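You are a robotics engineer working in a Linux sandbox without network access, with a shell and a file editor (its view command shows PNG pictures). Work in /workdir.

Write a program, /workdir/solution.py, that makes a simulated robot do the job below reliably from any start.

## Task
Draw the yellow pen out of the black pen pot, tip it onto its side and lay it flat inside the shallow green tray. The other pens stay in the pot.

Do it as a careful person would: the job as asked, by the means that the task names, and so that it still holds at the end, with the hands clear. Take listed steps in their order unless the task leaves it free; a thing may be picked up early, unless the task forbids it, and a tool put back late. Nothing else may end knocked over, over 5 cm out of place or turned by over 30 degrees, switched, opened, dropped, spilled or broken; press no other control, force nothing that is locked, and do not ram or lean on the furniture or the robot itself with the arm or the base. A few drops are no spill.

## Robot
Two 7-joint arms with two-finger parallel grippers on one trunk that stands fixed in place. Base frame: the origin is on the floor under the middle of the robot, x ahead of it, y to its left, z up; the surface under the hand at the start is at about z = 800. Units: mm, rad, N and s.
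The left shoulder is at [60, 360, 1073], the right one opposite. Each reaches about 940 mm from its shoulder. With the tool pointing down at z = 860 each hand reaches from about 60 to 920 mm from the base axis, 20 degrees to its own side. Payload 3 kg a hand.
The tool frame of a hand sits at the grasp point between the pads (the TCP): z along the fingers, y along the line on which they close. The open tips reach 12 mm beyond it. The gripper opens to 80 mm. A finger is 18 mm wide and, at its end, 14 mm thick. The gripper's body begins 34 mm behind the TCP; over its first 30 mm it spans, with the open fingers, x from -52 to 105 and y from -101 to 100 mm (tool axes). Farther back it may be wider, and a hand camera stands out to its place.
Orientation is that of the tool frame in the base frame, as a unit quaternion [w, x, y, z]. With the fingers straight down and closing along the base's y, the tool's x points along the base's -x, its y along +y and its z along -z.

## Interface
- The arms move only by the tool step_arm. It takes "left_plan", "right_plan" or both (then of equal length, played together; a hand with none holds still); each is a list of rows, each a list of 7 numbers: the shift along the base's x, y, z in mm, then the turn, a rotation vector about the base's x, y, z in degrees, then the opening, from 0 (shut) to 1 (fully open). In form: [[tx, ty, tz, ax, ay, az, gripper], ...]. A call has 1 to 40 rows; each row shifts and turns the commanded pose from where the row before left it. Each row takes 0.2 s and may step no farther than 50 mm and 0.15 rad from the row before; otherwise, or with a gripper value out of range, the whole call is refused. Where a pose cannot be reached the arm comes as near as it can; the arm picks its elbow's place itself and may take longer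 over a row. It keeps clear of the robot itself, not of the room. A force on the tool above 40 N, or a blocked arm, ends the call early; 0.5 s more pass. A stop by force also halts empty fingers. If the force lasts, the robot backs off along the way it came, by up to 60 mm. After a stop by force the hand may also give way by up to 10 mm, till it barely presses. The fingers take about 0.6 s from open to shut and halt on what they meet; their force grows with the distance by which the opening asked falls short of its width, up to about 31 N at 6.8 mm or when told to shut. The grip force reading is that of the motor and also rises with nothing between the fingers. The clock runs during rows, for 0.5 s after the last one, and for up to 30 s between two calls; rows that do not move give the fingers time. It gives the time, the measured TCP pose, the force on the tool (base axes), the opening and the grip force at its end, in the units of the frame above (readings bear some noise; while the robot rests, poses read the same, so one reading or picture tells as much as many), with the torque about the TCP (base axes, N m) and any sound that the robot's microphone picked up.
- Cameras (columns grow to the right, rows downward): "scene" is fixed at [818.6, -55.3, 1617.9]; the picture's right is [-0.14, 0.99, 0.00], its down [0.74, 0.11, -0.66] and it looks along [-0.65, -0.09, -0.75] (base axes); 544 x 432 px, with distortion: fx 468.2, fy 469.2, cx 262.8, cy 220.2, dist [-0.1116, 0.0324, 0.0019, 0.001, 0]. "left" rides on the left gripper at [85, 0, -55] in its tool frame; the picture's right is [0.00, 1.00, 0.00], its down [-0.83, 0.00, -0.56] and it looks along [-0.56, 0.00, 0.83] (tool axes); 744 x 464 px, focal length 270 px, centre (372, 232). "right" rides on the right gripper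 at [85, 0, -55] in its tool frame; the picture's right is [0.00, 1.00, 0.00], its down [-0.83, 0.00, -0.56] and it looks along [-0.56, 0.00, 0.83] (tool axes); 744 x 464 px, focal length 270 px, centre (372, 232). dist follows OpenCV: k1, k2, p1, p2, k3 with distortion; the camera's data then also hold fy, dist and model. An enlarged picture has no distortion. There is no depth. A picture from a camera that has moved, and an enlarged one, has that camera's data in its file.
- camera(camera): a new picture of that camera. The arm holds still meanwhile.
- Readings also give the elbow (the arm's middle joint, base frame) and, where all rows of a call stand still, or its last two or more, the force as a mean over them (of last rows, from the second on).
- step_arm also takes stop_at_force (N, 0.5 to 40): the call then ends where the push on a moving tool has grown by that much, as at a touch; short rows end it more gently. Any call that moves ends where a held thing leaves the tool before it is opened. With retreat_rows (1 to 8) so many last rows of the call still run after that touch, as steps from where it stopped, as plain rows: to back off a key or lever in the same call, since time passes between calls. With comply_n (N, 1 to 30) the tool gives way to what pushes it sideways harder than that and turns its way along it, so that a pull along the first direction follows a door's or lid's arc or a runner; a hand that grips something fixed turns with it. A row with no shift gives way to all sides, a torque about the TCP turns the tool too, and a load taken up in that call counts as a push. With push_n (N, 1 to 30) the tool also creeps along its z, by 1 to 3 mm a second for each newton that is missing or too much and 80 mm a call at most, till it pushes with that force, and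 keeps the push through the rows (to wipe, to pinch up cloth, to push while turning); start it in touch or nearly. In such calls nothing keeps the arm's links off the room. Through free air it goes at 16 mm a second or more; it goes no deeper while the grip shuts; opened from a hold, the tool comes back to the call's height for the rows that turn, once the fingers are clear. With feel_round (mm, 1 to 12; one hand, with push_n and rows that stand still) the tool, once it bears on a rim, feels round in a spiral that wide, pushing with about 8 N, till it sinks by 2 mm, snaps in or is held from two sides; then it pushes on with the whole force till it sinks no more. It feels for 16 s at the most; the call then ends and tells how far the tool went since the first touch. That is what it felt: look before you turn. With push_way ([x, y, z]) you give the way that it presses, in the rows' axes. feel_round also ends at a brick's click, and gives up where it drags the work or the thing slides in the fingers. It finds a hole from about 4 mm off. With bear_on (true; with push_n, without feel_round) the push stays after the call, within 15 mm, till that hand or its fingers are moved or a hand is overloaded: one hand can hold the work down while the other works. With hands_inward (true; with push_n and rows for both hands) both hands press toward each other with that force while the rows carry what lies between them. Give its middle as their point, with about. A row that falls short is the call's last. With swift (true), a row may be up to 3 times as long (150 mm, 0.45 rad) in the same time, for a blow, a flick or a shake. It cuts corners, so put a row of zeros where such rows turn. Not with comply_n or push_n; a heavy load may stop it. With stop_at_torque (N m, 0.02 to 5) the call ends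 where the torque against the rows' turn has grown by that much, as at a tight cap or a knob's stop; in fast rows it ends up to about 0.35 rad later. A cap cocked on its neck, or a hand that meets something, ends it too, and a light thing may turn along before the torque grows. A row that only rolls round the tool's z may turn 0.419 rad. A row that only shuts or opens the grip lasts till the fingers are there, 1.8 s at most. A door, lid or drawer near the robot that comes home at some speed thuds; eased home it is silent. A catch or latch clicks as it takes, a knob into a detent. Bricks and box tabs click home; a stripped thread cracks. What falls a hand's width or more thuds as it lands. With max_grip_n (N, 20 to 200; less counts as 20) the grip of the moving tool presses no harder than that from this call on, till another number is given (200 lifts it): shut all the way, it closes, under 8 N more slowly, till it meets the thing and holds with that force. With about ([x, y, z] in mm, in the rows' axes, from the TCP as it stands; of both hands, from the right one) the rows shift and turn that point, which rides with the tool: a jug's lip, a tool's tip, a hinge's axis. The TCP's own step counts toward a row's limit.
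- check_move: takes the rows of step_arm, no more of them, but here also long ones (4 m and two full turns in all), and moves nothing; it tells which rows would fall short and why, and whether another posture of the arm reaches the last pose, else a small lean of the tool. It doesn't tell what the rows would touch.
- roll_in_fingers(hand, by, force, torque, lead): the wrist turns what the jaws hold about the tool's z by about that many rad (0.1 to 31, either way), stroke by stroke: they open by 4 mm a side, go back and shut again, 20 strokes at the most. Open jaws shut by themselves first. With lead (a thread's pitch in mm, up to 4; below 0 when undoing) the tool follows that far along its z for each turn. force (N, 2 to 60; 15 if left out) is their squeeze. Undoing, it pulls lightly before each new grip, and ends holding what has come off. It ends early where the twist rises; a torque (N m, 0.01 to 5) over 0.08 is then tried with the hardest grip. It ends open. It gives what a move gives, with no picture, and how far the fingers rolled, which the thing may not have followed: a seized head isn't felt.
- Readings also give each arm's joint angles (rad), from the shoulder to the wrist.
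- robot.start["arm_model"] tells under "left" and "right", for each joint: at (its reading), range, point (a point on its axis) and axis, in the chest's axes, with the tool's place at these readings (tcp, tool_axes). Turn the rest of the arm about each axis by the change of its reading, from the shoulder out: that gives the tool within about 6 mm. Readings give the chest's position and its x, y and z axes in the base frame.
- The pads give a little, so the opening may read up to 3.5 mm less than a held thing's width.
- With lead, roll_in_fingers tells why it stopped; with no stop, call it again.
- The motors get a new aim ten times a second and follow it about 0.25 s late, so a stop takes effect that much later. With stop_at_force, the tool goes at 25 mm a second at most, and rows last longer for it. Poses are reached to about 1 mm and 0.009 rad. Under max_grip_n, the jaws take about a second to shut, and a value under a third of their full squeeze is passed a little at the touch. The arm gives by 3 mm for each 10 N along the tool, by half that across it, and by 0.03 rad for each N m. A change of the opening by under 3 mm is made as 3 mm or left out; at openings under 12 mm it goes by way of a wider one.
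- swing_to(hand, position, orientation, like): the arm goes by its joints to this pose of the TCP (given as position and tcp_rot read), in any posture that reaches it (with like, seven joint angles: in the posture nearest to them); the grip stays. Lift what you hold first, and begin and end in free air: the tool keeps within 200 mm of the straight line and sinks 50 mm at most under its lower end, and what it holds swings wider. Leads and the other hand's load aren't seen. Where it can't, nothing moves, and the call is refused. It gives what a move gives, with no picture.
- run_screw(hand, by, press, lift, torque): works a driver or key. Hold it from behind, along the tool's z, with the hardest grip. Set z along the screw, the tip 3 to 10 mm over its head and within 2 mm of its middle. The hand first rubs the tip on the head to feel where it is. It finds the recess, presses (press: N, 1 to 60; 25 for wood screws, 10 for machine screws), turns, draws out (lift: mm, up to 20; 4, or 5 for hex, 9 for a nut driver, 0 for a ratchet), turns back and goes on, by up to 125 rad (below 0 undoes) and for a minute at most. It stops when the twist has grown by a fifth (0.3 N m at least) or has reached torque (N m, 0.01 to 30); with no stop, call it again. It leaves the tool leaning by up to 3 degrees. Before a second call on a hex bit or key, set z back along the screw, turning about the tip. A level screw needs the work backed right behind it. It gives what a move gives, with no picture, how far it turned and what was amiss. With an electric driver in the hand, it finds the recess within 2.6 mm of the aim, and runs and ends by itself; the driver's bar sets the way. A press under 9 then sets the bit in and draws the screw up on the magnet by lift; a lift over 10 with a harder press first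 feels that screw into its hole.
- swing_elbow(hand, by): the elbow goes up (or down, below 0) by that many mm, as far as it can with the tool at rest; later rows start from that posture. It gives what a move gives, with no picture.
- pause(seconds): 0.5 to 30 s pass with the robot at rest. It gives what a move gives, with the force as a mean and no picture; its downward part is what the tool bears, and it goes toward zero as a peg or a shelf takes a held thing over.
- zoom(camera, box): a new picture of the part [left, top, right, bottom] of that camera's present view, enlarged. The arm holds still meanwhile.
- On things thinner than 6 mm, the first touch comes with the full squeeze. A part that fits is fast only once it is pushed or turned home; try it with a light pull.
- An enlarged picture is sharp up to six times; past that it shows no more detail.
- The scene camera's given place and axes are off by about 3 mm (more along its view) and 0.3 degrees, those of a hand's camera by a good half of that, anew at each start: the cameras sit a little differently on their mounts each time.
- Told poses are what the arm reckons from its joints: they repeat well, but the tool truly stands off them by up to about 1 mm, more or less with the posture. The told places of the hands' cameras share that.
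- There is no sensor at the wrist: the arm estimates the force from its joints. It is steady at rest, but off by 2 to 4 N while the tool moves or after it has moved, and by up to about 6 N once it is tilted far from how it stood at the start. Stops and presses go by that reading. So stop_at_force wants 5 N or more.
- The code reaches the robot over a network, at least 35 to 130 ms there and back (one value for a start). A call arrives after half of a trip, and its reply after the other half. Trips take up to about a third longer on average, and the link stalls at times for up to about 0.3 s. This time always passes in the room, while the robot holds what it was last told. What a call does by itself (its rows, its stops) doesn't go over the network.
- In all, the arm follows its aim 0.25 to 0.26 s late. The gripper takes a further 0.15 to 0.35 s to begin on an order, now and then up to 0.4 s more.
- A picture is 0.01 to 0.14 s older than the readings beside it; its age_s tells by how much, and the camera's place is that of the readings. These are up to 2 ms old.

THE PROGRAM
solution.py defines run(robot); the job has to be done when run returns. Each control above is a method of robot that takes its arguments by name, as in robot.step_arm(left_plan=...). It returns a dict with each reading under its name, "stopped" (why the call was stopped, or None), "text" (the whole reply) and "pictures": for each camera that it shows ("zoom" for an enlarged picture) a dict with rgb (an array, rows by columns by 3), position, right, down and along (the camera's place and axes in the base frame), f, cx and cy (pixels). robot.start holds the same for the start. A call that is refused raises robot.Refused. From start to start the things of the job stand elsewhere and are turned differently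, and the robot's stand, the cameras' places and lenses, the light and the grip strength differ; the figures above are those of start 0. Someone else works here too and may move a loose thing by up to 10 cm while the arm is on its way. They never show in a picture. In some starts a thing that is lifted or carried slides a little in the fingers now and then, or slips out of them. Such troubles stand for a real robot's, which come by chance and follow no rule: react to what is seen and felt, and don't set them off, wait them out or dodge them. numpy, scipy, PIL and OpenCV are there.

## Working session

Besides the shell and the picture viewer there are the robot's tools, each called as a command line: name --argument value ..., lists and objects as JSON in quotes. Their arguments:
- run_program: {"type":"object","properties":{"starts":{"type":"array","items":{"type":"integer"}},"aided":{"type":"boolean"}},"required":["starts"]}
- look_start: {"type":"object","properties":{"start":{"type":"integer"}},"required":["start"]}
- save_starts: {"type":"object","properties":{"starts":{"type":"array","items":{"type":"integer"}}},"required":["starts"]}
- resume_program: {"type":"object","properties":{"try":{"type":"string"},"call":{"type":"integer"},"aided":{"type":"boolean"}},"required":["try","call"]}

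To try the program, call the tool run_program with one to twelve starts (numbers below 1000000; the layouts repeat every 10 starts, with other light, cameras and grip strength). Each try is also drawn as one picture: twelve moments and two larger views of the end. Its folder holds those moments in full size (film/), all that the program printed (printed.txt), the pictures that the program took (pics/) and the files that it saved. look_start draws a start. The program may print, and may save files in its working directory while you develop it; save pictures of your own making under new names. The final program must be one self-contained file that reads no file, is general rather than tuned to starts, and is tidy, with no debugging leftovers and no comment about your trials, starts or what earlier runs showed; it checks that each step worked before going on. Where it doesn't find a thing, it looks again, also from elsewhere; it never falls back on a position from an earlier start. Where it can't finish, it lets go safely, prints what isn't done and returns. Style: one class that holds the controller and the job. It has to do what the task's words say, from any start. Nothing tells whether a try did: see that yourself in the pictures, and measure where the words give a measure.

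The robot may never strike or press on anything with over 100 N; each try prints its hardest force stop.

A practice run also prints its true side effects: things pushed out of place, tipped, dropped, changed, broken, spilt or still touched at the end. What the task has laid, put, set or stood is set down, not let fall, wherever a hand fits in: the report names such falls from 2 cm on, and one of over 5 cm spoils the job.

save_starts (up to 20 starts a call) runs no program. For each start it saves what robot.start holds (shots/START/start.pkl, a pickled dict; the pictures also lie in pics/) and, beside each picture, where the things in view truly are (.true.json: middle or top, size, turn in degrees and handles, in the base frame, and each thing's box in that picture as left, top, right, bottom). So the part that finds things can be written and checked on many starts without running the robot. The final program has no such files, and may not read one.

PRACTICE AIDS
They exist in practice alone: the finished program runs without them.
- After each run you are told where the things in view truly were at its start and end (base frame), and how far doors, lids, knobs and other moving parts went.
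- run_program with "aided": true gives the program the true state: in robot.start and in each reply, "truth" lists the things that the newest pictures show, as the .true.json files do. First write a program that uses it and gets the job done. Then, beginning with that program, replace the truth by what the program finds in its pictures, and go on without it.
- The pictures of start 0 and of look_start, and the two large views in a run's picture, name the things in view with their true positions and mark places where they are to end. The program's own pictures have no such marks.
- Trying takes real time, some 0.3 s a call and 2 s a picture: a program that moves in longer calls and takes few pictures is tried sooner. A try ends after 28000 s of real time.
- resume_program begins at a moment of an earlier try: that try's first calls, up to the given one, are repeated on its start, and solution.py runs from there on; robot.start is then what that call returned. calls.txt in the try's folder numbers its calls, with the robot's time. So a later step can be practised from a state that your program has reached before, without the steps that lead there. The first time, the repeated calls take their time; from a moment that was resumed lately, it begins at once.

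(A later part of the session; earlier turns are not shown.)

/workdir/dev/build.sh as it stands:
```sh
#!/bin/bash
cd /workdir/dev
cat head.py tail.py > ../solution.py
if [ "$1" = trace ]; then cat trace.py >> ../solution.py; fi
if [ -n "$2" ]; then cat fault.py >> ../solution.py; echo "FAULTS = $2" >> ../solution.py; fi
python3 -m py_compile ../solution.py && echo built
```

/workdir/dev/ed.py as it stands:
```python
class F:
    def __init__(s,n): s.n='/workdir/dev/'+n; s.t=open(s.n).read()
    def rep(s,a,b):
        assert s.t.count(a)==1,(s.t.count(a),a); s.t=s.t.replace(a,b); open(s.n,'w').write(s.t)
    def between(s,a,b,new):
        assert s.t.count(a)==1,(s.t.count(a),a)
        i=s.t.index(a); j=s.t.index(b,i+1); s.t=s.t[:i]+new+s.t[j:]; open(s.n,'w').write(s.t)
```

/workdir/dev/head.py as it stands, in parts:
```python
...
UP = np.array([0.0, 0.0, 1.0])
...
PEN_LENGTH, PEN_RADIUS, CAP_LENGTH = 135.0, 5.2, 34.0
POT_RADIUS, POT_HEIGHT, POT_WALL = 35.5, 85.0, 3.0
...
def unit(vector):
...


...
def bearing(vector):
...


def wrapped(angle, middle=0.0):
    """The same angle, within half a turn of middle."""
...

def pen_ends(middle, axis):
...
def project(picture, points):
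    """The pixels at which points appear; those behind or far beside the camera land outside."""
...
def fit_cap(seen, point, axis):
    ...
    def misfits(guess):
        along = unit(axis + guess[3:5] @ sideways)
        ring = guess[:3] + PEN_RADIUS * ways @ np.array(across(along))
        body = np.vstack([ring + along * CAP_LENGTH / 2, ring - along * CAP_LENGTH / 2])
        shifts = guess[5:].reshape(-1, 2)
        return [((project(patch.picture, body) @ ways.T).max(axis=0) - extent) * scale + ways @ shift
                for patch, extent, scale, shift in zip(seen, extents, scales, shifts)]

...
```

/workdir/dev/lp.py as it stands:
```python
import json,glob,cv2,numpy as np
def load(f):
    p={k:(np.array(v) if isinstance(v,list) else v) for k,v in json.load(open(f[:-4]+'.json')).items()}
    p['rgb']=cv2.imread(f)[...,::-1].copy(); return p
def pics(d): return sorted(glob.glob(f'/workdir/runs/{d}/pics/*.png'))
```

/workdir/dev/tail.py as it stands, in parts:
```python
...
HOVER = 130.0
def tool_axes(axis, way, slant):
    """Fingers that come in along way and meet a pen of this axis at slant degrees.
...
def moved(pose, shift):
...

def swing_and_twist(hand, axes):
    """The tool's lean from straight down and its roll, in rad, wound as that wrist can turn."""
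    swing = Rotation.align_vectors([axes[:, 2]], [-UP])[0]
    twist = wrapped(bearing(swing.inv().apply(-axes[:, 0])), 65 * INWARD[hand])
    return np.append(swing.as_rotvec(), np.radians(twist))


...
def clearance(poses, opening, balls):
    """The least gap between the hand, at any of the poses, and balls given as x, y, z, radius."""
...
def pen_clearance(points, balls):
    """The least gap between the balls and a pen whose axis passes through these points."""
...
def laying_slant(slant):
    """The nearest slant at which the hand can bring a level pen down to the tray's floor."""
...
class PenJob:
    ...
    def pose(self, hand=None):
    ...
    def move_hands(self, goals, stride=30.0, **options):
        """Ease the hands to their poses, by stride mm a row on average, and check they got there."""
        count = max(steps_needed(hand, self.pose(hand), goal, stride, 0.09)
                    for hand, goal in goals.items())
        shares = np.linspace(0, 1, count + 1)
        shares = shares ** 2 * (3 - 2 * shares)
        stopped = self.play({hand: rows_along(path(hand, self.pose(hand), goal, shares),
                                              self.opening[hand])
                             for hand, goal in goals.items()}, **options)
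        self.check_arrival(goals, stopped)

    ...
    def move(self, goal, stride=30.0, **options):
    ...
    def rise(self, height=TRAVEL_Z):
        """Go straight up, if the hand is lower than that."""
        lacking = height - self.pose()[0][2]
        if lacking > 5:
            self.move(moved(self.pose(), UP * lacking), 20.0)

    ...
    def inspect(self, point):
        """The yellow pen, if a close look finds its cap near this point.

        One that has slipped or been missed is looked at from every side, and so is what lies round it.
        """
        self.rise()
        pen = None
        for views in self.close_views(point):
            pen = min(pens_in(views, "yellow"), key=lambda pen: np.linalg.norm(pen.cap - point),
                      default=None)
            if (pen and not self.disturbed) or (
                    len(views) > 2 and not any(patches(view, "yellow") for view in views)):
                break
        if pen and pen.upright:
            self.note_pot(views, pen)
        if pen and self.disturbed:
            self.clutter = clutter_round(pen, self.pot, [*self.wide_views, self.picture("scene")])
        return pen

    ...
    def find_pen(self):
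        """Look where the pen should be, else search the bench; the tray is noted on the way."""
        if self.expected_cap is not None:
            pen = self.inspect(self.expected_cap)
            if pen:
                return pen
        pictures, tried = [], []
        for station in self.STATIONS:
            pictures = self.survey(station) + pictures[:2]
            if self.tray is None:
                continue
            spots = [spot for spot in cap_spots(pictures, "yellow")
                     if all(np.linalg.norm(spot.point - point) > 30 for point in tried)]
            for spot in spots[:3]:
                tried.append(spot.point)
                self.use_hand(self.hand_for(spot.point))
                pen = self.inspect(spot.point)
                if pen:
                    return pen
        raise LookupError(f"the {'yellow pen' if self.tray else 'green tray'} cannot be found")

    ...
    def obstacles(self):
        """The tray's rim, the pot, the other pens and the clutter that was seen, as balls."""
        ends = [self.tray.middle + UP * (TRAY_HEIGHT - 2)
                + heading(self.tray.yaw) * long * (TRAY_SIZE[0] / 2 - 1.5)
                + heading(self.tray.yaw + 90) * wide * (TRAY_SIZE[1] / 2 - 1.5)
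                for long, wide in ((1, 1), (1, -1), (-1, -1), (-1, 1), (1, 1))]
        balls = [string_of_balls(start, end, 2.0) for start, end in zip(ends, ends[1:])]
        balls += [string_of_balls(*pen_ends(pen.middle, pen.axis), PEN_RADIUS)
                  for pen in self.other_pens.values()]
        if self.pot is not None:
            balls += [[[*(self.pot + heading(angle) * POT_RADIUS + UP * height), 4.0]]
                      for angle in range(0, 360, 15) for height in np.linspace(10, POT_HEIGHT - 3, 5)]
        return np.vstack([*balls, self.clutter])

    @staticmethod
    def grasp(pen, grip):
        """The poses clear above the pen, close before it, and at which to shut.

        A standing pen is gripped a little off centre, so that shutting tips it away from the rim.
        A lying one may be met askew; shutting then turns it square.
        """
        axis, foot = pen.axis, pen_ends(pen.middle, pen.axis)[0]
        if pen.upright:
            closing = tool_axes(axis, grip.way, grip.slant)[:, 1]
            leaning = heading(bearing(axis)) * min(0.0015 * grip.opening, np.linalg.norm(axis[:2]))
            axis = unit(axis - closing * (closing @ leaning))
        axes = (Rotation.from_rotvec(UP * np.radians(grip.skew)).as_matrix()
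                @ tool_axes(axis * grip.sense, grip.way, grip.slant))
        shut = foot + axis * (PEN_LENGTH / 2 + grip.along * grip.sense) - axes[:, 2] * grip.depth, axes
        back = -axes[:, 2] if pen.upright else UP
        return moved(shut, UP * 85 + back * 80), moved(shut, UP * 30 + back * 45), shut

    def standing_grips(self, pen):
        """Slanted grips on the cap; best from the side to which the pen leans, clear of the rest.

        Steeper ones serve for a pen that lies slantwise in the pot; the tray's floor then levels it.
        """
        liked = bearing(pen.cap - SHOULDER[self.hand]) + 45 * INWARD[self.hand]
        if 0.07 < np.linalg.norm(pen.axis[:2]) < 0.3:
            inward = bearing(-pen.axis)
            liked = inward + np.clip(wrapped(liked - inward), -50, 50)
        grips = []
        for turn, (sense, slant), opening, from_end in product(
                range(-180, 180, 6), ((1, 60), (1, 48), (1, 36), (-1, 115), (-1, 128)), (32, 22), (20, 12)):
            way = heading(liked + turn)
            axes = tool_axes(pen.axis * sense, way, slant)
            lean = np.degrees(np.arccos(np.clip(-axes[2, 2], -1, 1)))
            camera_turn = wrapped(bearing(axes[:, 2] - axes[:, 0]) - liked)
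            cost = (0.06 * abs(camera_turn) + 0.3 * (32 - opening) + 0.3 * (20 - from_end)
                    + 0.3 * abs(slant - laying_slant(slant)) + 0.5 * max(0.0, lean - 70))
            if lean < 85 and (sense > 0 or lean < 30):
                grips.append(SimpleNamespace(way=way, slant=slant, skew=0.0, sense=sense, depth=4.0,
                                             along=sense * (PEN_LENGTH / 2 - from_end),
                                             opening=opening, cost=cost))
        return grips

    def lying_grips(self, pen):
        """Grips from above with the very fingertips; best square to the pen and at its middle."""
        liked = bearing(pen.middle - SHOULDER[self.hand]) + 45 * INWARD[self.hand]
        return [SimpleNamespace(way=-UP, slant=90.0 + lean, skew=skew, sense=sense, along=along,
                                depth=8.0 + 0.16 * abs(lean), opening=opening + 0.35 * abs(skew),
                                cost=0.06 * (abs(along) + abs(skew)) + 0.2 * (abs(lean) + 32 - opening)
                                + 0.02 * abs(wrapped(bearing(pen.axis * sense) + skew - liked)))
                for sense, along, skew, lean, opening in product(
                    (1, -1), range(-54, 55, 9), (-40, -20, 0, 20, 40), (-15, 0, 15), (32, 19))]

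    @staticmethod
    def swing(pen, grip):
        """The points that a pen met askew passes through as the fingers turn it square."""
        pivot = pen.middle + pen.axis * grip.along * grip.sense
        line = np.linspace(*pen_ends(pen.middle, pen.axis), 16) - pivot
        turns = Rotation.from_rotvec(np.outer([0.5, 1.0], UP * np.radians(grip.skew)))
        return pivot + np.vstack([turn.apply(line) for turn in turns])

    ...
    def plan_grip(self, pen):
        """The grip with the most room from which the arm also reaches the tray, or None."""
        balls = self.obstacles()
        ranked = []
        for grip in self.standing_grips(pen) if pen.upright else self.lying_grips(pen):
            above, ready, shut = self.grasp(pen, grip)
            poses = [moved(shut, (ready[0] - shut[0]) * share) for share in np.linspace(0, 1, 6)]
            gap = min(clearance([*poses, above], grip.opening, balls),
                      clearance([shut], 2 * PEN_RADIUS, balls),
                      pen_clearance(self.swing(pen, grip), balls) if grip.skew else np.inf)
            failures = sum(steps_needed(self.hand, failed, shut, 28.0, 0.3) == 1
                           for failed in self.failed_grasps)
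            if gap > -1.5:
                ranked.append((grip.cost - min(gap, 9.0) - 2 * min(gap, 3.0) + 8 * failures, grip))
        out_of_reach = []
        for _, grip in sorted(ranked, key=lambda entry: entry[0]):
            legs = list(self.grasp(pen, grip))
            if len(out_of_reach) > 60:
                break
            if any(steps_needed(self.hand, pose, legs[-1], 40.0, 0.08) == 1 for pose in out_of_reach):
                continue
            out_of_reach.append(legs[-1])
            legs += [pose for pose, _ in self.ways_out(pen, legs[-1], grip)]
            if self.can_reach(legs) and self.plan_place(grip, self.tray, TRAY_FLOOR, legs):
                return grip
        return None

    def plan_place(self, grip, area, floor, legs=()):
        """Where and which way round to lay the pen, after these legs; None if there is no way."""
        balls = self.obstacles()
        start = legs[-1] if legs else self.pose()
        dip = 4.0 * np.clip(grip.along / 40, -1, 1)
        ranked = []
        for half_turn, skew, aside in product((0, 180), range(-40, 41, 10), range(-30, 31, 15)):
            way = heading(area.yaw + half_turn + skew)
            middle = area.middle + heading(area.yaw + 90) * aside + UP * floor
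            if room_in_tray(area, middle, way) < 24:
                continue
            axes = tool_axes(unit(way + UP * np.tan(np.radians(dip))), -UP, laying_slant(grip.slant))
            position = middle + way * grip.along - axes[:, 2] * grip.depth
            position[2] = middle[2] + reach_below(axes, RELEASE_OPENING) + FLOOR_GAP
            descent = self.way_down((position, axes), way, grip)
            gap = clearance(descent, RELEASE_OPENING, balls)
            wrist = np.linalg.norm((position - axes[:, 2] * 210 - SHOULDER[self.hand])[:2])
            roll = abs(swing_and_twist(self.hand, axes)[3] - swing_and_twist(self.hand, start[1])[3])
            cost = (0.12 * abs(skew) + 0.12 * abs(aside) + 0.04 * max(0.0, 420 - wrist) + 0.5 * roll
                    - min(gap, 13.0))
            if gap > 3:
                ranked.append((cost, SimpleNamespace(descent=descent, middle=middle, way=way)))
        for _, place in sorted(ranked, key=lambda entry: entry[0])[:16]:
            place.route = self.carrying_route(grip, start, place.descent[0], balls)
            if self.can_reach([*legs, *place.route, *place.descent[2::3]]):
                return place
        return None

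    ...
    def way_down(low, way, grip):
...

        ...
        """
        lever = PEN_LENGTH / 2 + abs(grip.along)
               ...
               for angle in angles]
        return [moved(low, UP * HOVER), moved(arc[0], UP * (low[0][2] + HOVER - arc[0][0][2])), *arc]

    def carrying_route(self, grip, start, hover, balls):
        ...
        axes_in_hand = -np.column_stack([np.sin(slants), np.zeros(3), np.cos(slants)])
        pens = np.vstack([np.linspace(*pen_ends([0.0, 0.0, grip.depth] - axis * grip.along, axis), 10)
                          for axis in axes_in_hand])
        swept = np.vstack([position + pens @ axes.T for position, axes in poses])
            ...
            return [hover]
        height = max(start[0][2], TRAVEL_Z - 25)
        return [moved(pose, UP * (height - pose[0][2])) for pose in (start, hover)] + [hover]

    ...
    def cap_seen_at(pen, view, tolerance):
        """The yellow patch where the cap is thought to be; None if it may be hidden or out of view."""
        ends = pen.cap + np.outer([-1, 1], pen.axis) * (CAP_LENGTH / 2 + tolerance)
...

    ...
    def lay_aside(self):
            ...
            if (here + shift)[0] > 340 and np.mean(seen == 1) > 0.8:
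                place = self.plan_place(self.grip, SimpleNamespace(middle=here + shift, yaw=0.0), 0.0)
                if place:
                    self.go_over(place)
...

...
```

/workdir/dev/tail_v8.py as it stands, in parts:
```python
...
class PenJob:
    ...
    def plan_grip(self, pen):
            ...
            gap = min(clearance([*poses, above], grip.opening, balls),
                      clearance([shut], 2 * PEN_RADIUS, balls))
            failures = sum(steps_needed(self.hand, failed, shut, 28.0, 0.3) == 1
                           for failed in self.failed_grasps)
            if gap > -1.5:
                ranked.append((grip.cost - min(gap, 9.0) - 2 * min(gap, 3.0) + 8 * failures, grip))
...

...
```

```bash
cd /workdir/dev; python3 - <<'E'
from ed import F
f=F('head.py')
f.rep('''        return [((project(patch.picture, body) @ ways.T).max(axis=0) - extent) * scale + ways @ shift
                for patch, extent, scale, shift in zip(seen, extents, scales, shifts)]''',
'''        outlines = [(project(patch.picture, body) @ ways.T).max(axis=0) for patch in seen]
        return [(outline - extent) * scale + ways @ shift
                for outline, extent, scale, shift in zip(outlines, extents, scales, shifts)]''')
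f=F('tail.py')
f.rep('"""Ease the hands to their poses, by stride mm a row on average, and check they got there."""','"""Ease the hands to their poses, by about stride mm a row, and check they got there."""')
f.rep("One that has slipped or been missed is looked at from every side, and so is what lies round it.","After a setback it is looked at from every side, and so is what lies round it.")
f.rep('''                      for angle in range(0, 360, 15) for height in np.linspace(10, POT_HEIGHT - 3, 5)]''','''                      for angle in range(0, 360, 15)
                      for height in np.linspace(10, POT_HEIGHT - 3, 5)]''')
f.rep('''        shut = foot + axis * (PEN_LENGTH / 2 + grip.along * grip.sense) - axes[:, 2] * grip.depth, axes
''','''        pinched = foot + axis * (PEN_LENGTH / 2 + grip.along * grip.sense)
        shut = pinched - axes[:, 2] * grip.depth, axes
''')
f.rep("Steeper ones serve for a pen that lies slantwise in the pot; the tray's floor then levels it.","Steeper ones serve for a pen that lies slantwise in the pot; the tray's floor levels it.")
f.rep('''        grips = []
        for turn, (sense, slant), opening, from_end in product(
                range(-180, 180, 6), ((1, 60), (1, 48), (1, 36), (-1, 115), (-1, 128)), (32, 22), (20, 12)):''','''        slants = (1, 60), (1, 48), (1, 36), (-1, 115), (-1, 128)
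        grips = []
        for turn, (sense, slant), opening, from_end in product(
                range(-180, 180, 6), slants, (32, 22), (20, 12)):''')
f.between('''        return [SimpleNamespace(way=-UP, slant=90.0 + lean''','''    @staticmethod
    def swing(''','''        grips = []
        for sense, along, skew, lean, opening in product(
                (1, -1), range(-54, 55, 9), (-40, -20, 0, 20, 40), (-15, 0, 15), (32, 19)):
            cost = (0.06 * (abs(along) + abs(skew)) + 0.2 * (abs(lean) + 32 - opening)
                    + 0.02 * abs(wrapped(bearing(pen.axis * sense) + skew - liked)))
            grips.append(SimpleNamespace(way=-UP, slant=90.0 + lean, skew=skew, sense=sense,
                                         depth=8.0 + 0.16 * abs(lean), along=along,
                                         opening=opening + 0.35 * abs(skew), cost=cost))
        return grips

''')
f.rep('''        out_of_reach = []
''','''        tried = []
''')
f.rep("if len(out_of_reach) > 60:","if len(tried) > 60:")
f.rep("for pose in out_of_reach):","for pose in tried):")
f.rep("out_of_reach.append(legs[-1])","tried.append(legs[-1])")
f.rep('''            axes = tool_axes(unit(way + UP * np.tan(np.radians(dip))), -UP, laying_slant(grip.slant))
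''','''            axes = tool_axes(unit(way + UP * dip), -UP, laying_slant(grip.slant))
''')
f.rep('''        dip = 4.0 * np.clip(grip.along / 40, -1, 1)
''','''        start_roll = swing_and_twist(self.hand, start[1])[3]
        dip = np.tan(np.radians(4.0 * np.clip(grip.along / 40, -1, 1)))
''')
f.rep('''abs(swing_and_twist(self.hand, axes)[3] - swing_and_twist(self.hand, start[1])[3])''','''abs(swing_and_twist(self.hand, axes)[3] - start_roll)''')
f.rep('''        return [moved(low, UP * HOVER), moved(arc[0], UP * (low[0][2] + HOVER - arc[0][0][2])), *arc]''','''        return [at_height(pose, low[0][2] + HOVER) for pose in (low, arc[0])] + arc''')
f.rep('''def swing_and_twist(hand, axes):''','''def at_height(pose, height):
    return moved(pose, UP * (height - pose[0][2]))


def swing_and_twist(hand, axes):''')
f.rep('''        return [moved(pose, UP * (height - pose[0][2])) for pose in (start, hover)] + [hover]''','''        return [at_height(start, height), at_height(hover, height), hover]''')
f.rep('''        lacking = height - self.pose()[0][2]
        if lacking > 5:
            self.move(moved(self.pose(), UP * lacking), 20.0)''','''        if self.pose()[0][2] < height - 5:
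            self.move(at_height(self.pose(), height), 20.0)''')
f.rep('''        pens = np.vstack([np.linspace(*pen_ends([0.0, 0.0, grip.depth] - axis * grip.along, axis), 10)
''','''        pinched = np.array([0.0, 0.0, grip.depth])
        pens = np.vstack([np.linspace(*pen_ends(pinched - axis * grip.along, axis), 10)
''')
f.rep('''"""The yellow patch where the cap is thought to be; None if it may be hidden or out of view."""''','''"""The yellow patch where the cap should be; None if it may be hidden or out of view."""''')
f.rep('''                place = self.plan_place(self.grip, SimpleNamespace(middle=here + shift, yaw=0.0), 0.0)
''','''                area = SimpleNamespace(middle=here + shift, yaw=0.0)
                place = self.plan_place(self.grip, area, 0.0)
''')
f.rep('''    def swing(pen, grip):''','''    def squaring_sweep(pen, grip):''')
f.rep('''                      pen_clearance(self.swing(pen, grip), balls) if grip.skew else np.inf)
''','''                      np.inf)
''')
f.rep('''                      clearance([shut], 2 * PEN_RADIUS, balls),
                      np.inf)
''','''                      clearance([shut], 2 * PEN_RADIUS, balls))
            if grip.skew:
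                gap = min(gap, pen_clearance(self.squaring_sweep(pen, grip), balls))
''')
E
./build.sh; awk 'length>100{print FILENAME": "FNR": "length": "$0}' head.py tail.py; grep -n -i -E 'trace|fault|truth|open\(|start [0-9]' ../solution.py; cp head.py head_v9.py; cp tail.py tail_v9.py
```

```text
built
620:                      default=None)
891:        patch = min(patches(view, "yellow"), key=lambda patch: miss(patch, pen.cap), default=None)
```

run_program --starts '[200,201,202,203,204,205,206,207,208,209]'

```text
start 200: the program ran to its end; ended at 81 s after 54 calls; force stops 0; side effects: none; picture: runs/015_start200/film.png
truly, at the start (base frame, mm): gel pen middle [425.0, 120.0, 871.0], turned 0.0 degrees; key tray middle [339.0, -332.0, 812.0], turned -107.0 degrees; foam dauber middle [700.0, 20.0, 842.0], turned 90.0 degrees; ring middle [590.0, 75.0, 808.0], turned 90.0 degrees; transfer coaster middle [600.0, -70.0, 815.0], turned 90.0 degrees; heat press switch middle [750.0, -95.0, 825.0], turned to -0.0 degrees (shut 0.0, open 50.0); transfer coaster middle [600.0, -70.0, 809.0], turned 90.0 degrees; jewellery dish middle [590.0, 100.0, 809.0], turned 90.0 degrees; transfer coaster middle [600.0, -70.0, 803.0], turned 90.0 degrees; medal middle [590.0, 125.0, 806.0], turned 90.0 degrees; water jug middle [626.0, 240.0, 865.0], turned -180.0 degrees; paint dish middle [710.0, -130.0, 807.0], turned 90.0 degrees; heat press platen middle [953.0, -30.0, 987.0], turned to 70.0 degrees (shut 0.0, open 70.0); heat press middle [880.0, -30.0, 850.0], turned -90.0 degrees; art board middle [600.0, -440.0, 812.0], turned 90.0 degrees; ultrasonic cleaner power button middle [820.0, 187.0, 824.0], slid to -0.0 (shut 0.0, open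 2.0)
truly, at the end (base frame, mm): gel pen middle [341.0, -330.0, 809.0], turned -19.0 degrees; key tray middle [339.0, -332.0, 812.0], turned -107.0 degrees; gel pen middle [400.0, 95.0, 871.0], turned -90.0 degrees; gel pen middle [375.0, 120.0, 871.0], turned 180.0 degrees; gel pen middle [400.0, 146.0, 871.0], turned 90.0 degrees; pen pot middle [400.0, 120.0, 843.0], turned 90.0 degrees; ring middle [590.0, 75.0, 808.0], turned 90.0 degrees; jewellery dish middle [590.0, 100.0, 809.0], turned 90.0 degrees; medal middle [590.0, 125.0, 806.0], turned 90.0 degrees; water jug middle [626.0, 240.0, 865.0], turned -180.0 degrees; transfer coaster middle [600.0, -70.0, 815.0], turned 90.0 degrees; transfer coaster middle [600.0, -70.0, 809.0], turned 90.0 degrees; transfer coaster middle [600.0, -70.0, 803.0], turned 90.0 degrees; foam dauber middle [700.0, 20.0, 842.0], turned 90.0 degrees; resin mould middle [570.0, -190.0, 807.0], turned 90.0 degrees; sponge middle [570.0, 380.0, 815.0]
truly, parts that move: heat press switch turns from 0 (shut) to 50 (open) degrees: -0 at the start, -0 to -0 on the way, -0 at the end; heat press platen turns from 0 (shut) to 70 (open) degrees: 70 at the start, 70 to 70 on the way, 70 at the end; ultrasonic cleaner power button slides from 0 (shut) to 2 (open) mm: -0 at the start, -0 to -0 on the way, -0 at the end; glue gun switch turns from 0 (shut) to 50 (open) degrees: 0 at the start, 0 to 0 on the way, 0 at the end
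The yellow pen lies flat in the green tray.

start 201: the program ran to its end; ended at 78 s after 55 calls; force stops 0; side effects: none; picture: runs/015_start201/film.png
truly, at the start (base frame, mm): gel pen middle [425.0, 120.0, 871.0], turned 0.0 degrees; key tray middle [346.0, -58.0, 812.0], turned 176.0 degrees; resin mould middle [570.0, -190.0, 807.0], turned 90.0 degrees; wooden plaque middle [690.0, -260.0, 809.0], turned 90.0 degrees; resin mould middle [570.0, -255.0, 807.0], turned 90.0 degrees; paint dish middle [710.0, -130.0, 807.0], turned 90.0 degrees; transfer coaster middle [600.0, -70.0, 815.0], turned 90.0 degrees; heat press switch middle [750.0, -95.0, 825.0], turned to -0.0 degrees (shut 0.0, open 50.0); transfer coaster middle [600.0, -70.0, 809.0], turned 90.0 degrees; transfer coaster middle [600.0, -70.0, 803.0], turned 90.0 degrees; resin mould middle [570.0, -320.0, 807.0], turned 90.0 degrees; uv curing lamp timer dial middle [900.0, -300.0, 959.0], turned to 0.0 degrees (shut 0.0, open 150.0); gel pen middle [400.0, 145.0, 871.0], turned 90.0 degrees; water jug middle [626.0, 240.0, 865.0], turned -180.0 degrees; foam dauber middle [700.0, 20.0, 842.0], turned 90.0 degrees; gel pen middle [375.0, 120.0, 871.0], turned 180.0 degrees
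truly, at the end (base frame, mm): gel pen middle [346.0, -57.0, 809.0], turned -97.0 degrees; key tray middle [346.0, -58.0, 812.0], turned 176.0 degrees; gel pen middle [400.0, 95.0, 871.0], turned -90.0 degrees; gel pen middle [375.0, 120.0, 871.0], turned 180.0 degrees; gel pen middle [400.0, 145.0, 871.0], turned 90.0 degrees; pen pot middle [400.0, 120.0, 843.0], turned 90.0 degrees; ring middle [590.0, 75.0, 808.0], turned 90.0 degrees; jewellery dish middle [590.0, 100.0, 809.0], turned 90.0 degrees; medal middle [590.0, 125.0, 806.0], turned 90.0 degrees; water jug middle [626.0, 240.0, 865.0], turned -180.0 degrees; transfer coaster middle [600.0, -70.0, 815.0], turned 90.0 degrees; transfer coaster middle [600.0, -70.0, 809.0], turned 90.0 degrees; transfer coaster middle [600.0, -70.0, 803.0], turned 90.0 degrees; foam dauber middle [700.0, 20.0, 842.0], turned 90.0 degrees; resin mould middle [570.0, -190.0, 807.0], turned 90.0 degrees; sponge middle [570.0, 380.0, 815.0]
truly, parts that move: heat press switch turns from 0 (shut) to 50 (open) degrees: -0 at the start, -0 to -0 on the way, -0 at the end; uv curing lamp timer dial turns from 0 (shut) to 150 (open) degrees: 0 at the start, 0 to 0 on the way, 0 at the end; glue gun switch turns from 0 (shut) to 50 (open) degrees: 0 at the start, 0 to 0 on the way, 0 at the end
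The yellow pen lies flat in the green tray.

start 202: the program ran to its end; ended at 76 s after 54 calls; force stops 0; side effects: none; picture: runs/015_start202/film.png
truly, at the start (base frame, mm): gel pen middle [425.0, 120.0, 871.0], turned 0.0 degrees; key tray middle [402.0, -73.0, 812.0], turned -3.0 degrees; gel pen middle [400.0, 146.0, 871.0], turned 90.0 degrees; water jug middle [626.0, 240.0, 865.0], turned -180.0 degrees; gel pen middle [375.0, 120.0, 871.0], turned 180.0 degrees; gel pen middle [400.0, 95.0, 871.0], turned -90.0 degrees; sponge middle [570.0, 380.0, 815.0]; pen pot middle [400.0, 120.0, 843.0], turned 90.0 degrees; resin mould middle [570.0, -190.0, 807.0], turned 90.0 degrees; resin mould middle [570.0, -255.0, 807.0], turned 90.0 degrees; medal middle [590.0, 125.0, 806.0], turned 90.0 degrees; resin mould middle [570.0, -320.0, 807.0], turned 90.0 degrees; transfer coaster middle [600.0, -70.0, 815.0], turned 90.0 degrees; transfer coaster middle [600.0, -70.0, 809.0], turned 90.0 degrees; jewellery dish middle [590.0, 100.0, 809.0], turned 90.0 degrees; transfer coaster middle [600.0, -70.0, 803.0], turned 90.0 degrees
truly, at the end (base frame, mm): gel pen middle [404.0, -72.0, 809.0], turned -95.0 degrees; key tray middle [402.0, -73.0, 812.0], turned -3.0 degrees; gel pen middle [400.0, 95.0, 871.0], turned -90.0 degrees; gel pen middle [375.0, 120.0, 871.0], turned -180.0 degrees; gel pen middle [400.0, 146.0, 871.0], turned 90.0 degrees; pen pot middle [400.0, 120.0, 843.0], turned 90.0 degrees; ring middle [590.0, 75.0, 808.0], turned 90.0 degrees; jewellery dish middle [590.0, 100.0, 809.0], turned 90.0 degrees; medal middle [590.0, 125.0, 806.0], turned 90.0 degrees; water jug middle [626.0, 240.0, 865.0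], turned -180.0 degrees; transfer coaster middle [600.0, -70.0, 815.0], turned 90.0 degrees; transfer coaster middle [600.0, -70.0, 809.0], turned 90.0 degrees; transfer coaster middle [600.0, -70.0, 803.0], turned 90.0 degrees; foam dauber middle [700.0, 20.0, 842.0], turned 90.0 degrees; sponge middle [570.0, 380.0, 815.0]; resin mould middle [570.0, -190.0, 807.0], turned 90.0 degrees
truly, parts that move: glue gun switch turns from 0 (shut) to 50 (open) degrees: 0 at the start, 0 to 0 on the way, 0 at the end; heat press switch turns from 0 (shut) to 50 (open) degrees: -0 at the start, -0 to -0 on the way, -0 at the end
The yellow pen lies flat in the green tray.

start 203: the program ran to its end; ended at 77 s after 54 calls; force stops 0; side effects: none; picture: runs/015_start203/film.png
truly, at the start (base frame, mm): gel pen middle [475.0, 120.0, 871.0], turned 0.0 degrees; key tray middle [404.0, -412.0, 812.0], turned 174.0 degrees; gel pen middle [450.0, 95.0, 871.0], turned -90.0 degrees; gel pen middle [425.0, 120.0, 871.0], turned 180.0 degrees; gel pen middle [450.0, 146.0, 871.0], turned 90.0 degrees; pen pot middle [450.0, 120.0, 843.0], turned 90.0 degrees; ring middle [640.0, 75.0, 808.0], turned 90.0 degrees; resin mould middle [620.0, -320.0, 807.0], turned 90.0 degrees; jewellery dish middle [640.0, 100.0, 809.0], turned 90.0 degrees; transfer coaster middle [650.0, -70.0, 815.0], turned 90.0 degrees; transfer coaster middle [650.0, -70.0, 809.0], turned 90.0 degrees; medal middle [640.0, 125.0, 806.0], turned 90.0 degrees; art board middle [650.0, -440.0, 812.0], turned 90.0 degrees; art board middle [650.0, -440.0, 807.0], turned 90.0 degrees; transfer coaster middle [650.0, -70.0, 803.0], turned 90.0 degrees; art board middle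 [650.0, -440.0, 802.0], turned 90.0 degrees
truly, at the end (base frame, mm): gel pen middle [406.0, -409.0, 809.0], turned -96.0 degrees; key tray middle [404.0, -412.0, 812.0], turned 174.0 degrees; gel pen middle [450.0, 95.0, 871.0], turned -90.0 degrees; gel pen middle [425.0, 120.0, 871.0], turned 180.0 degrees; gel pen middle [450.0, 146.0, 871.0], turned 90.0 degrees; pen pot middle [450.0, 120.0, 843.0], turned 90.0 degrees; ring middle [640.0, 75.0, 808.0], turned 90.0 degrees; jewellery dish middle [640.0, 100.0, 809.0], turned 90.0 degrees; medal middle [640.0, 125.0, 806.0], turned 90.0 degrees; water jug middle [676.0, 240.0, 865.0], turned -180.0 degrees; transfer coaster middle [650.0, -70.0, 815.0], turned 90.0 degrees; transfer coaster middle [650.0, -70.0, 809.0], turned 90.0 degrees; transfer coaster middle [650.0, -70.0, 803.0], turned 90.0 degrees; foam dauber middle [750.0, 20.0, 842.0], turned 90.0 degrees; resin mould middle [620.0, -190.0, 807.0], turned 90.0 degrees; sponge middle [620.0, 380.0, 815.0]
The yellow pen lies flat in the green tray.

start 204: the program ran to its end; ended at 76 s after 57 calls; force stops 0; side effects: none; picture: runs/015_start204/film.png
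truly, at the start (base frame, mm): gel pen middle [475.0, 120.0, 871.0], turned 0.0 degrees; key tray middle [381.0, -215.0, 812.0], turned 8.0 degrees; water jug middle [676.0, 240.0, 865.0], turned -180.0 degrees; medal middle [640.0, 125.0, 806.0], turned 90.0 degrees; gel pen middle [450.0, 146.0, 871.0], turned 90.0 degrees; jewellery dish middle [640.0, 100.0, 809.0], turned 90.0 degrees; ring middle [640.0, 75.0, 808.0], turned 90.0 degrees; gel pen middle [450.0, 95.0, 871.0], turned -90.0 degrees; gel pen middle [425.0, 120.0, 871.0], turned 180.0 degrees; foam dauber middle [750.0, 20.0, 842.0], turned 90.0 degrees; sponge middle [620.0, 380.0, 815.0]; pen pot middle [450.0, 120.0, 843.0], turned 90.0 degrees; resin mould middle [620.0, -255.0, 807.0], turned 90.0 degrees; ultrasonic cleaner power button middle [870.0, 187.0, 824.0], slid to -0.0 (shut 0.0, open 2.0); resin mould middle [620.0, -190.0, 807.0], turned 90.0 degrees; resin mould middle [620.0, -320.0, 807.0], turned 90.0 degrees
truly, at the end (base frame, mm): gel pen middle [384.0, -214.0, 809.0], turned -83.0 degrees; key tray middle [381.0, -215.0, 812.0], turned 8.0 degrees; gel pen middle [450.0, 95.0, 871.0], turned -90.0 degrees; gel pen middle [425.0, 120.0, 871.0], turned 180.0 degrees; gel pen middle [450.0, 146.0, 871.0], turned 90.0 degrees; pen pot middle [450.0, 120.0, 843.0], turned 90.0 degrees; ring middle [640.0, 75.0, 808.0], turned 90.0 degrees; jewellery dish middle [640.0, 100.0, 809.0], turned 90.0 degrees; medal middle [640.0, 125.0, 806.0], turned 90.0 degrees; water jug middle [676.0, 240.0, 865.0], turned -180.0 degrees; transfer coaster middle [650.0, -70.0, 815.0], turned 90.0 degrees; transfer coaster middle [650.0, -70.0, 809.0], turned 90.0 degrees; transfer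 coaster middle [650.0, -70.0, 803.0], turned 90.0 degrees; foam dauber middle [750.0, 20.0, 842.0], turned 90.0 degrees; resin mould middle [620.0, -190.0, 807.0], turned 90.0 degrees; sponge middle [620.0, 380.0, 815.0]
truly, parts that move: ultrasonic cleaner power button slides from 0 (shut) to 2 (open) mm: -0 at the start, -0 to -0 on the way, -0 at the end
The yellow pen lies flat in the green tray.

start 205: the program ran to its end; ended at 78 s after 55 calls; force stops 0; side effects: none; picture: runs/015_start205/film.png
truly, at the start (base frame, mm): gel pen middle [375.0, 120.0, 871.0], turned 0.0 degrees; key tray middle [341.0, -294.0, 812.0], turned 146.0 degrees; gel pen middle [350.0, 95.0, 871.0], turned -90.0 degrees; gel pen middle [325.0, 120.0, 871.0], turned 180.0 degrees; gel pen middle [350.0, 146.0, 871.0], turned 90.0 degrees; pen pot middle [350.0, 120.0, 843.0], turned 90.0 degrees; resin mould middle [520.0, -255.0, 807.0], turned 90.0 degrees; resin mould middle [520.0, -320.0, 807.0], turned 90.0 degrees; resin mould middle [520.0, -190.0, 807.0], turned 90.0 degrees; ring middle [540.0, 75.0, 808.0], turned 90.0 degrees; jewellery dish middle [540.0, 100.0, 809.0], turned 90.0 degrees; art board middle [550.0, -440.0, 812.0], turned 90.0 degrees; wooden plaque middle [640.0, -260.0, 809.0], turned 90.0 degrees; medal middle [540.0, 125.0, 806.0], turned 90.0 degrees; art board middle [550.0, -440.0, 807.0], turned 90.0 degrees; transfer coaster middle [550.0, -70.0, 815.0], turned 90.0 degrees
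truly, at the end (base frame, mm): gel pen middle [344.0, -292.0, 809.0], turned -125.0 degrees; key tray middle [341.0, -294.0, 812.0], turned 146.0 degrees; gel pen middle [350.0, 95.0, 871.0], turned -90.0 degrees; gel pen middle [325.0, 120.0, 871.0], turned -180.0 degrees; gel pen middle [350.0, 146.0, 871.0], turned 90.0 degrees; pen pot middle [350.0, 120.0, 843.0], turned 90.0 degrees; ring middle [540.0, 75.0, 808.0], turned 90.0 degrees; jewellery dish middle [540.0, 100.0, 809.0], turned 90.0 degrees; medal middle [540.0, 125.0, 806.0], turned 90.0 degrees; water jug middle [576.0, 240.0, 865.0], turned -180.0 degrees; transfer coaster middle [550.0, -70.0, 815.0], turned 90.0 degrees; transfer coaster middle [550.0, -70.0, 809.0], turned 90.0 degrees; transfer coaster middle [550.0, -70.0, 803.0], turned 90.0 degrees; foam dauber middle [650.0, 20.0, 842.0], turned 90.0 degrees; glue gun switch middle [546.0, 760.0, 930.0], turned to 0.0 degrees (shut 0.0, open 50.0); badge blank middle [500.0, 530.0, 802.0], turned -90.0 degrees
truly, parts that move: glue gun switch turns from 0 (shut) to 50 (open) degrees: 0 at the start, 0 to 0 on the way, 0 at the end; heat press switch turns from 0 (shut) to 50 (open) degrees: -0 at the start, -0 to -0 on the way, -0 at the end
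The yellow pen lies flat in the green tray.

start 206: the program ran to its end; ended at 80 s after 54 calls; force stops 0; side effects: none; picture: runs/015_start206/film.png
truly, at the start (base frame, mm): gel pen middle [425.0, 70.0, 871.0], turned 0.0 degrees; key tray middle [429.0, -174.0, 812.0], turned 81.0 degrees; resin mould middle [570.0, -370.0, 807.0], turned 90.0 degrees; resin mould middle [570.0, -305.0, 807.0], turned 90.0 degrees; water jug middle [626.0, 190.0, 865.0], turned -180.0 degrees; art board middle [600.0, -490.0, 812.0], turned 90.0 degrees; art board middle [600.0, -490.0, 807.0], turned 90.0 degrees; resin mould middle [570.0, -240.0, 807.0], turned 90.0 degrees; art board middle [600.0, -490.0, 802.0], turned 90.0 degrees; wooden plaque middle [690.0, -310.0, 809.0], turned 90.0 degrees; art board middle [700.0, -490.0, 802.0], turned 90.0 degrees; medal middle [590.0, 75.0, 806.0], turned 90.0 degrees; gel pen middle [400.0, 95.0, 871.0], turned 90.0 degrees; jewellery dish middle [590.0, 50.0, 809.0], turned 90.0 degrees; ring middle [590.0, 25.0, 808.0], turned 90.0 degrees; gel pen middle [400.0, 45.0, 871.0], turned -90.0 degrees
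truly, at the end (base frame, mm): gel pen middle [427.0, -170.0, 809.0], turned 172.0 degrees; key tray middle [429.0, -174.0, 812.0], turned 81.0 degrees; gel pen middle [400.0, 45.0, 871.0], turned -90.0 degrees; gel pen middle [375.0, 70.0, 871.0], turned 180.0 degrees; gel pen middle [400.0, 95.0, 871.0], turned 90.0 degrees; pen pot middle [400.0, 70.0, 843.0], turned 90.0 degrees; ring middle [590.0, 25.0, 808.0], turned 90.0 degrees; jewellery dish middle [590.0, 50.0, 809.0], turned 90.0 degrees; medal middle [590.0, 75.0, 806.0], turned 90.0 degrees; water jug middle [626.0, 190.0, 865.0], turned -180.0 degrees; transfer coaster middle [600.0, -120.0, 815.0], turned 90.0 degrees; transfer coaster middle [600.0, -120.0, 809.0], turned 90.0 degrees; transfer coaster middle [600.0, -120.0, 803.0], turned 90.0 degrees; foam dauber middle [700.0, -30.0, 842.0], turned 90.0 degrees; glue gun switch middle [596.0, 710.0, 930.0], turned to 0.0 degrees (shut 0.0, open 50.0); resin mould middle [570.0, -240.0, 807.0], turned 90.0 degrees
truly, parts that move: glue gun switch turns from 0 (shut) to 50 (open) degrees: 0 at the start, 0 to 0 on the way, 0 at the end; glue gun trigger slides from 0 (shut) to 11 (open) mm: -0 at the start, -0 to -0 on the way, -0 at the end; heat press switch turns from 0 (shut) to 50 (open) degrees: -0 at the start, -0 to -0 on the way, -0 at the end
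The yellow pen lies flat in the green tray.

start 207: the program ran to its end; ended at 81 s after 55 calls; force stops 0; side effects: none; picture: runs/015_start207/film.png
truly, at the start (base frame, mm): gel pen middle [425.0, 170.0, 871.0], turned 0.0 degrees; key tray middle [335.0, -149.0, 812.0], turned 74.0 degrees; gel pen middle [400.0, 196.0, 871.0], turned 90.0 degrees; gel pen middle [400.0, 145.0, 871.0], turned -90.0 degrees; gel pen middle [375.0, 170.0, 871.0], turned 180.0 degrees; resin mould middle [570.0, -270.0, 807.0], turned 90.0 degrees; resin mould middle [570.0, -205.0, 807.0], turned 90.0 degrees; water jug middle [626.0, 290.0, 865.0], turned -180.0 degrees; art board middle [600.0, -390.0, 812.0], turned 90.0 degrees; pen pot middle [400.0, 170.0, 843.0], turned 90.0 degrees; art board middle [600.0, -390.0, 807.0], turned 90.0 degrees; wooden plaque middle [690.0, -210.0, 809.0], turned 90.0 degrees; art board middle [600.0, -390.0, 802.0], turned 90.0 degrees; uv curing lamp start button middle [834.0, -310.0, 912.0], slid to -0.0 (shut 0.0, open 2.0); medal middle [590.0, 175.0, 806.0], turned 90.0 degrees; resin mould middle [570.0, -140.0, 807.0], turned 90.0 degrees
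truly, at the end (base frame, mm): gel pen middle [332.0, -145.0, 809.0], turned 165.0 degrees; key tray middle [335.0, -149.0, 812.0], turned 74.0 degrees; gel pen middle [400.0, 145.0, 871.0], turned -90.0 degrees; gel pen middle [375.0, 170.0, 871.0], turned 180.0 degrees; gel pen middle [400.0, 196.0, 871.0], turned 90.0 degrees; pen pot middle [400.0, 170.0, 843.0], turned 90.0 degrees; ring middle [590.0, 125.0, 808.0], turned 90.0 degrees; jewellery dish middle [590.0, 150.0, 809.0], turned 90.0 degrees; medal middle [590.0, 175.0, 806.0], turned 90.0 degrees; water jug middle [626.0, 290.0, 865.0], turned -180.0 degrees; transfer coaster middle [600.0, -20.0, 815.0], turned 90.0 degrees; transfer coaster middle [600.0, -20.0, 809.0], turned 90.0 degrees; transfer coaster middle [600.0, -20.0, 803.0], turned 90.0 degrees; foam dauber middle [700.0, 70.0, 842.0], turned 90.0 degrees; resin mould middle [570.0, -140.0, 807.0], turned 90.0 degrees; sponge middle [570.0, 430.0, 815.0]
truly, parts that move: uv curing lamp start button slides from 0 (shut) to 2 (open) mm: -0 at the start, -0 to -0 on the way, -0 at the end
The yellow pen lies flat in the green tray.

start 208: the program ran to its end; ended at 73 s after 58 calls; force stops 0; side effects: none; picture: runs/015_start208/film.png
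truly, at the start (base frame, mm): gel pen middle [475.0, 170.0, 871.0], turned 0.0 degrees; key tray middle [350.0, -116.0, 812.0], turned 90.0 degrees; resin mould middle [620.0, -270.0, 807.0], turned 90.0 degrees; resin mould middle [620.0, -205.0, 807.0], turned 90.0 degrees; art board middle [650.0, -390.0, 812.0], turned 90.0 degrees; art board middle [650.0, -390.0, 807.0], turned 90.0 degrees; wooden plaque middle [740.0, -210.0, 809.0], turned 90.0 degrees; gel pen middle [450.0, 195.0, 871.0], turned 90.0 degrees; resin mould middle [620.0, -140.0, 807.0], turned 90.0 degrees; art board middle [650.0, -390.0, 802.0], turned 90.0 degrees; gel pen middle [425.0, 170.0, 871.0], turned 180.0 degrees; uv curing lamp start button middle [884.0, -310.0, 912.0], slid to -0.0 (shut 0.0, open 2.0); gel pen middle [450.0, 145.0, 871.0], turned -90.0 degrees; art board middle [750.0, -390.0, 802.0], turned 90.0 degrees; pen pot middle [450.0, 170.0, 843.0], turned 90.0 degrees; water jug middle [676.0, 290.0, 865.0], turned -180.0 degrees
truly, at the end (base frame, mm): gel pen middle [352.0, -115.0, 809.0], turned 0.0 degrees; key tray middle [350.0, -116.0, 812.0], turned 90.0 degrees; gel pen middle [450.0, 145.0, 871.0], turned -90.0 degrees; gel pen middle [425.0, 170.0, 871.0], turned 180.0 degrees; gel pen middle [450.0, 195.0, 871.0], turned 90.0 degrees; pen pot middle [450.0, 170.0, 843.0], turned 90.0 degrees; ring middle [640.0, 125.0, 808.0], turned 90.0 degrees; jewellery dish middle [640.0, 150.0, 809.0], turned 90.0 degrees; medal middle [640.0, 175.0, 806.0], turned 90.0 degrees; water jug middle [676.0, 290.0, 865.0], turned -180.0 degrees; transfer coaster middle [650.0, -20.0, 815.0], turned 90.0 degrees; transfer coaster middle [650.0, -20.0, 809.0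], turned 90.0 degrees; transfer coaster middle [650.0, -20.0, 803.0], turned 90.0 degrees; foam dauber middle [750.0, 70.0, 842.0], turned 90.0 degrees; resin mould middle [620.0, -140.0, 807.0], turned 90.0 degrees; sponge middle [620.0, 430.0, 815.0]
truly, parts that move: uv curing lamp start button slides from 0 (shut) to 2 (open) mm: -0 at the start, -0 to -0 on the way, -0 at the end; heat press switch turns from 0 (shut) to 50 (open) degrees: -0 at the start, -0 to -0 on the way, -0 at the end
The yellow pen lies flat in the green tray.

start 209: the program ran to its end; ended at 77 s after 54 calls; force stops 0; side effects: none; picture: runs/015_start209/film.png
truly, at the start (base frame, mm): gel pen middle [375.0, 120.0, 871.0], turned 0.0 degrees; key tray middle [278.0, -133.0, 812.0], turned -80.0 degrees; water jug middle [576.0, 240.0, 865.0], turned -180.0 degrees; uv curing lamp timer dial middle [850.0, -300.0, 959.0], turned to 0.0 degrees (shut 0.0, open 150.0); uv curing lamp start button middle [784.0, -360.0, 912.0], slid to -0.0 (shut 0.0, open 2.0); wooden plaque middle [640.0, -260.0, 809.0], turned 90.0 degrees; paint dish middle [660.0, -130.0, 807.0], turned 90.0 degrees; resin mould middle [520.0, -190.0, 807.0], turned 90.0 degrees; heat press switch middle [700.0, -95.0, 825.0], turned to -0.0 degrees (shut 0.0, open 50.0); resin mould middle [520.0, -255.0, 807.0], turned 90.0 degrees; resin mould middle [520.0, -320.0, 807.0], turned 90.0 degrees; transfer coaster middle [550.0, -70.0, 815.0], turned 90.0 degrees; transfer coaster middle [550.0, -70.0, 809.0], turned 90.0 degrees; sponge middle [520.0, 380.0, 815.0]; transfer coaster middle [550.0, -70.0, 803.0], turned 90.0 degrees; uv curing lamp middle [873.0, -300.0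, 875.0], turned -90.0 degrees
truly, at the end (base frame, mm): gel pen middle [278.0, -131.0, 809.0], turned -165.0 degrees; key tray middle [278.0, -132.0, 812.0], turned -80.0 degrees; gel pen middle [350.0, 95.0, 871.0], turned -90.0 degrees; gel pen middle [325.0, 120.0, 871.0], turned 180.0 degrees; gel pen middle [350.0, 146.0, 871.0], turned 90.0 degrees; pen pot middle [350.0, 120.0, 843.0], turned 90.0 degrees; ring middle [540.0, 75.0, 808.0], turned 90.0 degrees; jewellery dish middle [540.0, 100.0, 809.0], turned 90.0 degrees; medal middle [540.0, 125.0, 806.0], turned 90.0 degrees; water jug middle [576.0, 240.0, 865.0], turned -180.0 degrees; transfer coaster middle [550.0, -70.0, 815.0], turned 90.0 degrees; transfer coaster middle [550.0, -70.0, 809.0], turned 90.0 degrees; transfer coaster middle [550.0, -70.0, 803.0], turned 90.0 degrees; foam dauber middle [650.0, 20.0, 842.0], turned 90.0 degrees; glue gun switch middle [546.0, 760.0, 930.0], turned to 0.0 degrees (shut 0.0, open 50.0); badge blank middle [500.0, 530.0, 802.0], turned -90.0 degrees
truly, parts that move: uv curing lamp timer dial turns from 0 (shut) to 150 (open) degrees: 0 at the start, 0 to 0 on the way, 0 at the end; uv curing lamp start button slides from 0 (shut) to 2 (open) mm: -0 at the start, -0 to -0 on the way, -0 at the end; heat press switch turns from 0 (shut) to 50 (open) degrees: -0 at the start, -0 to -0 on the way, -0 at the end; glue gun switch turns from 0 (shut) to 50 (open) degrees: 0 at the start, 0 to 0 on the way, 0 at the end
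The yellow pen lies flat in the green tray.
```

View /workdir/runs/015_start207/film.png

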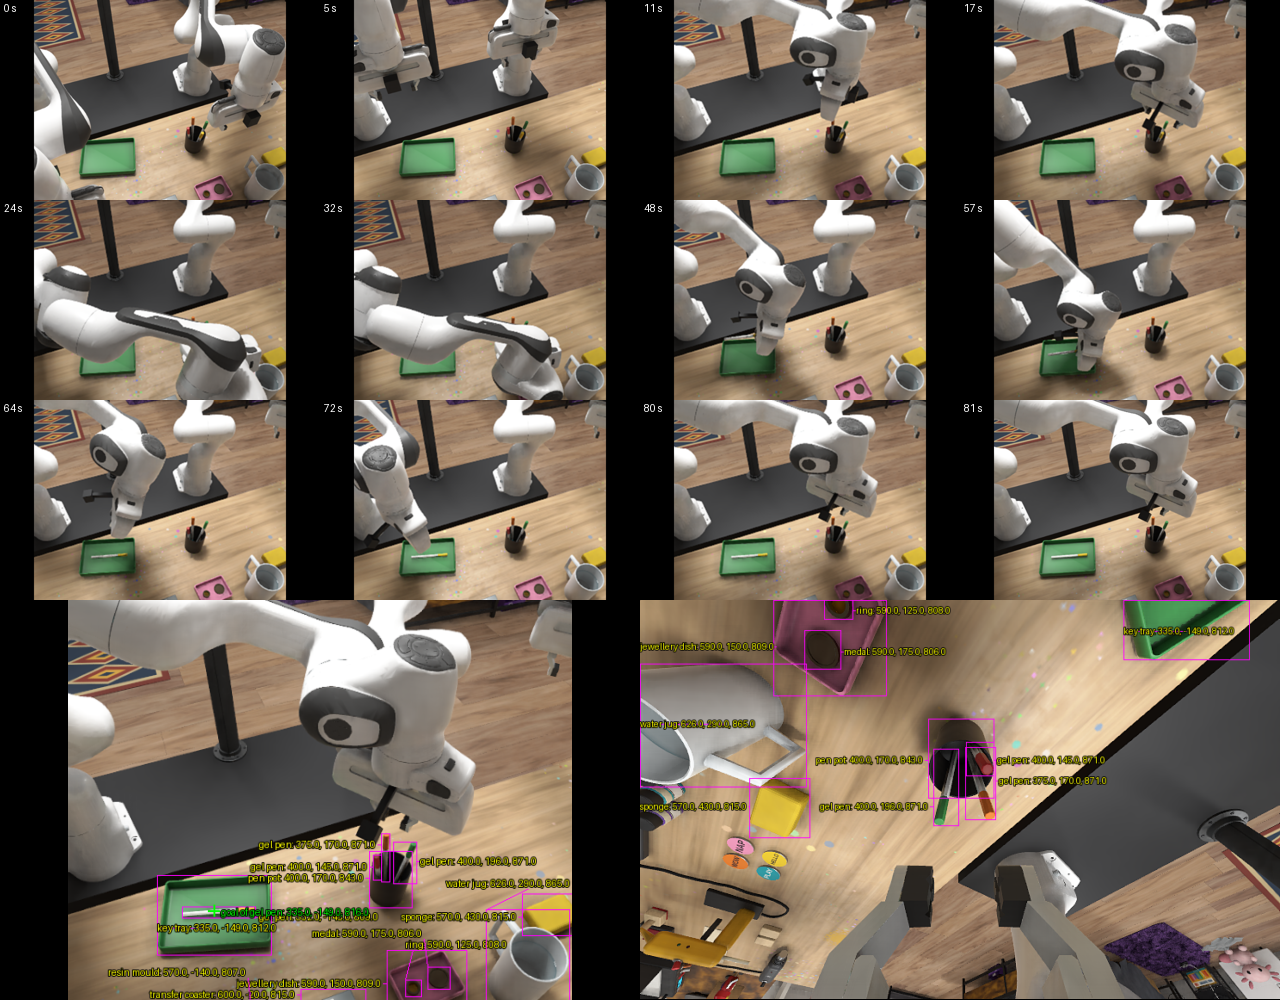

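```bash
cd /workdir/dev; cp ../solution.py solution_v9.py; python3 held.py 015 2>&1 | tail -14
```

```text
015_start200 [(28, 302, 399, ''), (37, 300, 401, [29, 29, 29]), (42, 300, 402, [28, 28, 28])]
015_start201 [(29, 301, 399, ''), (38, 292, 393, [29, 28, 27]), (43, 292, 424, [28, 28, 26])]
015_start202 [(28, 300, 395, ''), (37, 299, 398, [32, 29, 28]), (42, 298, 399, [29, 29, 28])]
015_start203 [(28, 301, 398, ''), (37, 300, 401, [31, 28, 28]), (42, 301, 401, [30, 29, 28])]
015_start204 [(31, 298, 390, ''), (40, 298, 429, [28, 27, 25]), (45, 298, 394, [27, 28, 27])]
015_start205 [(28, 298, 390, ''), (38, 299, 394, [29, 28, 27]), (43, 299, 394, [29, 28, 26])]
015_start206 [(28, 305, 401, ''), (37, 305, 402, [32, 29, 30]), (42, 304, 403, [29, 29, 30])]
015_start207 [(29, 301, 402, ''), (38, 302, 402, [30, 29, 29]), (43, 301, 404, [30, 29, 29])]
015_start208 [(32, 299, 398, ''), (41, 298, 399, [32, 31, 31]), (46, 298, 400, [31, 30, 30])]
015_start209 [(28, 298, 395, ''), (37, 298, 395, [30, 29, 28]), (42, 298, 398, [29, 29, 28])]
```

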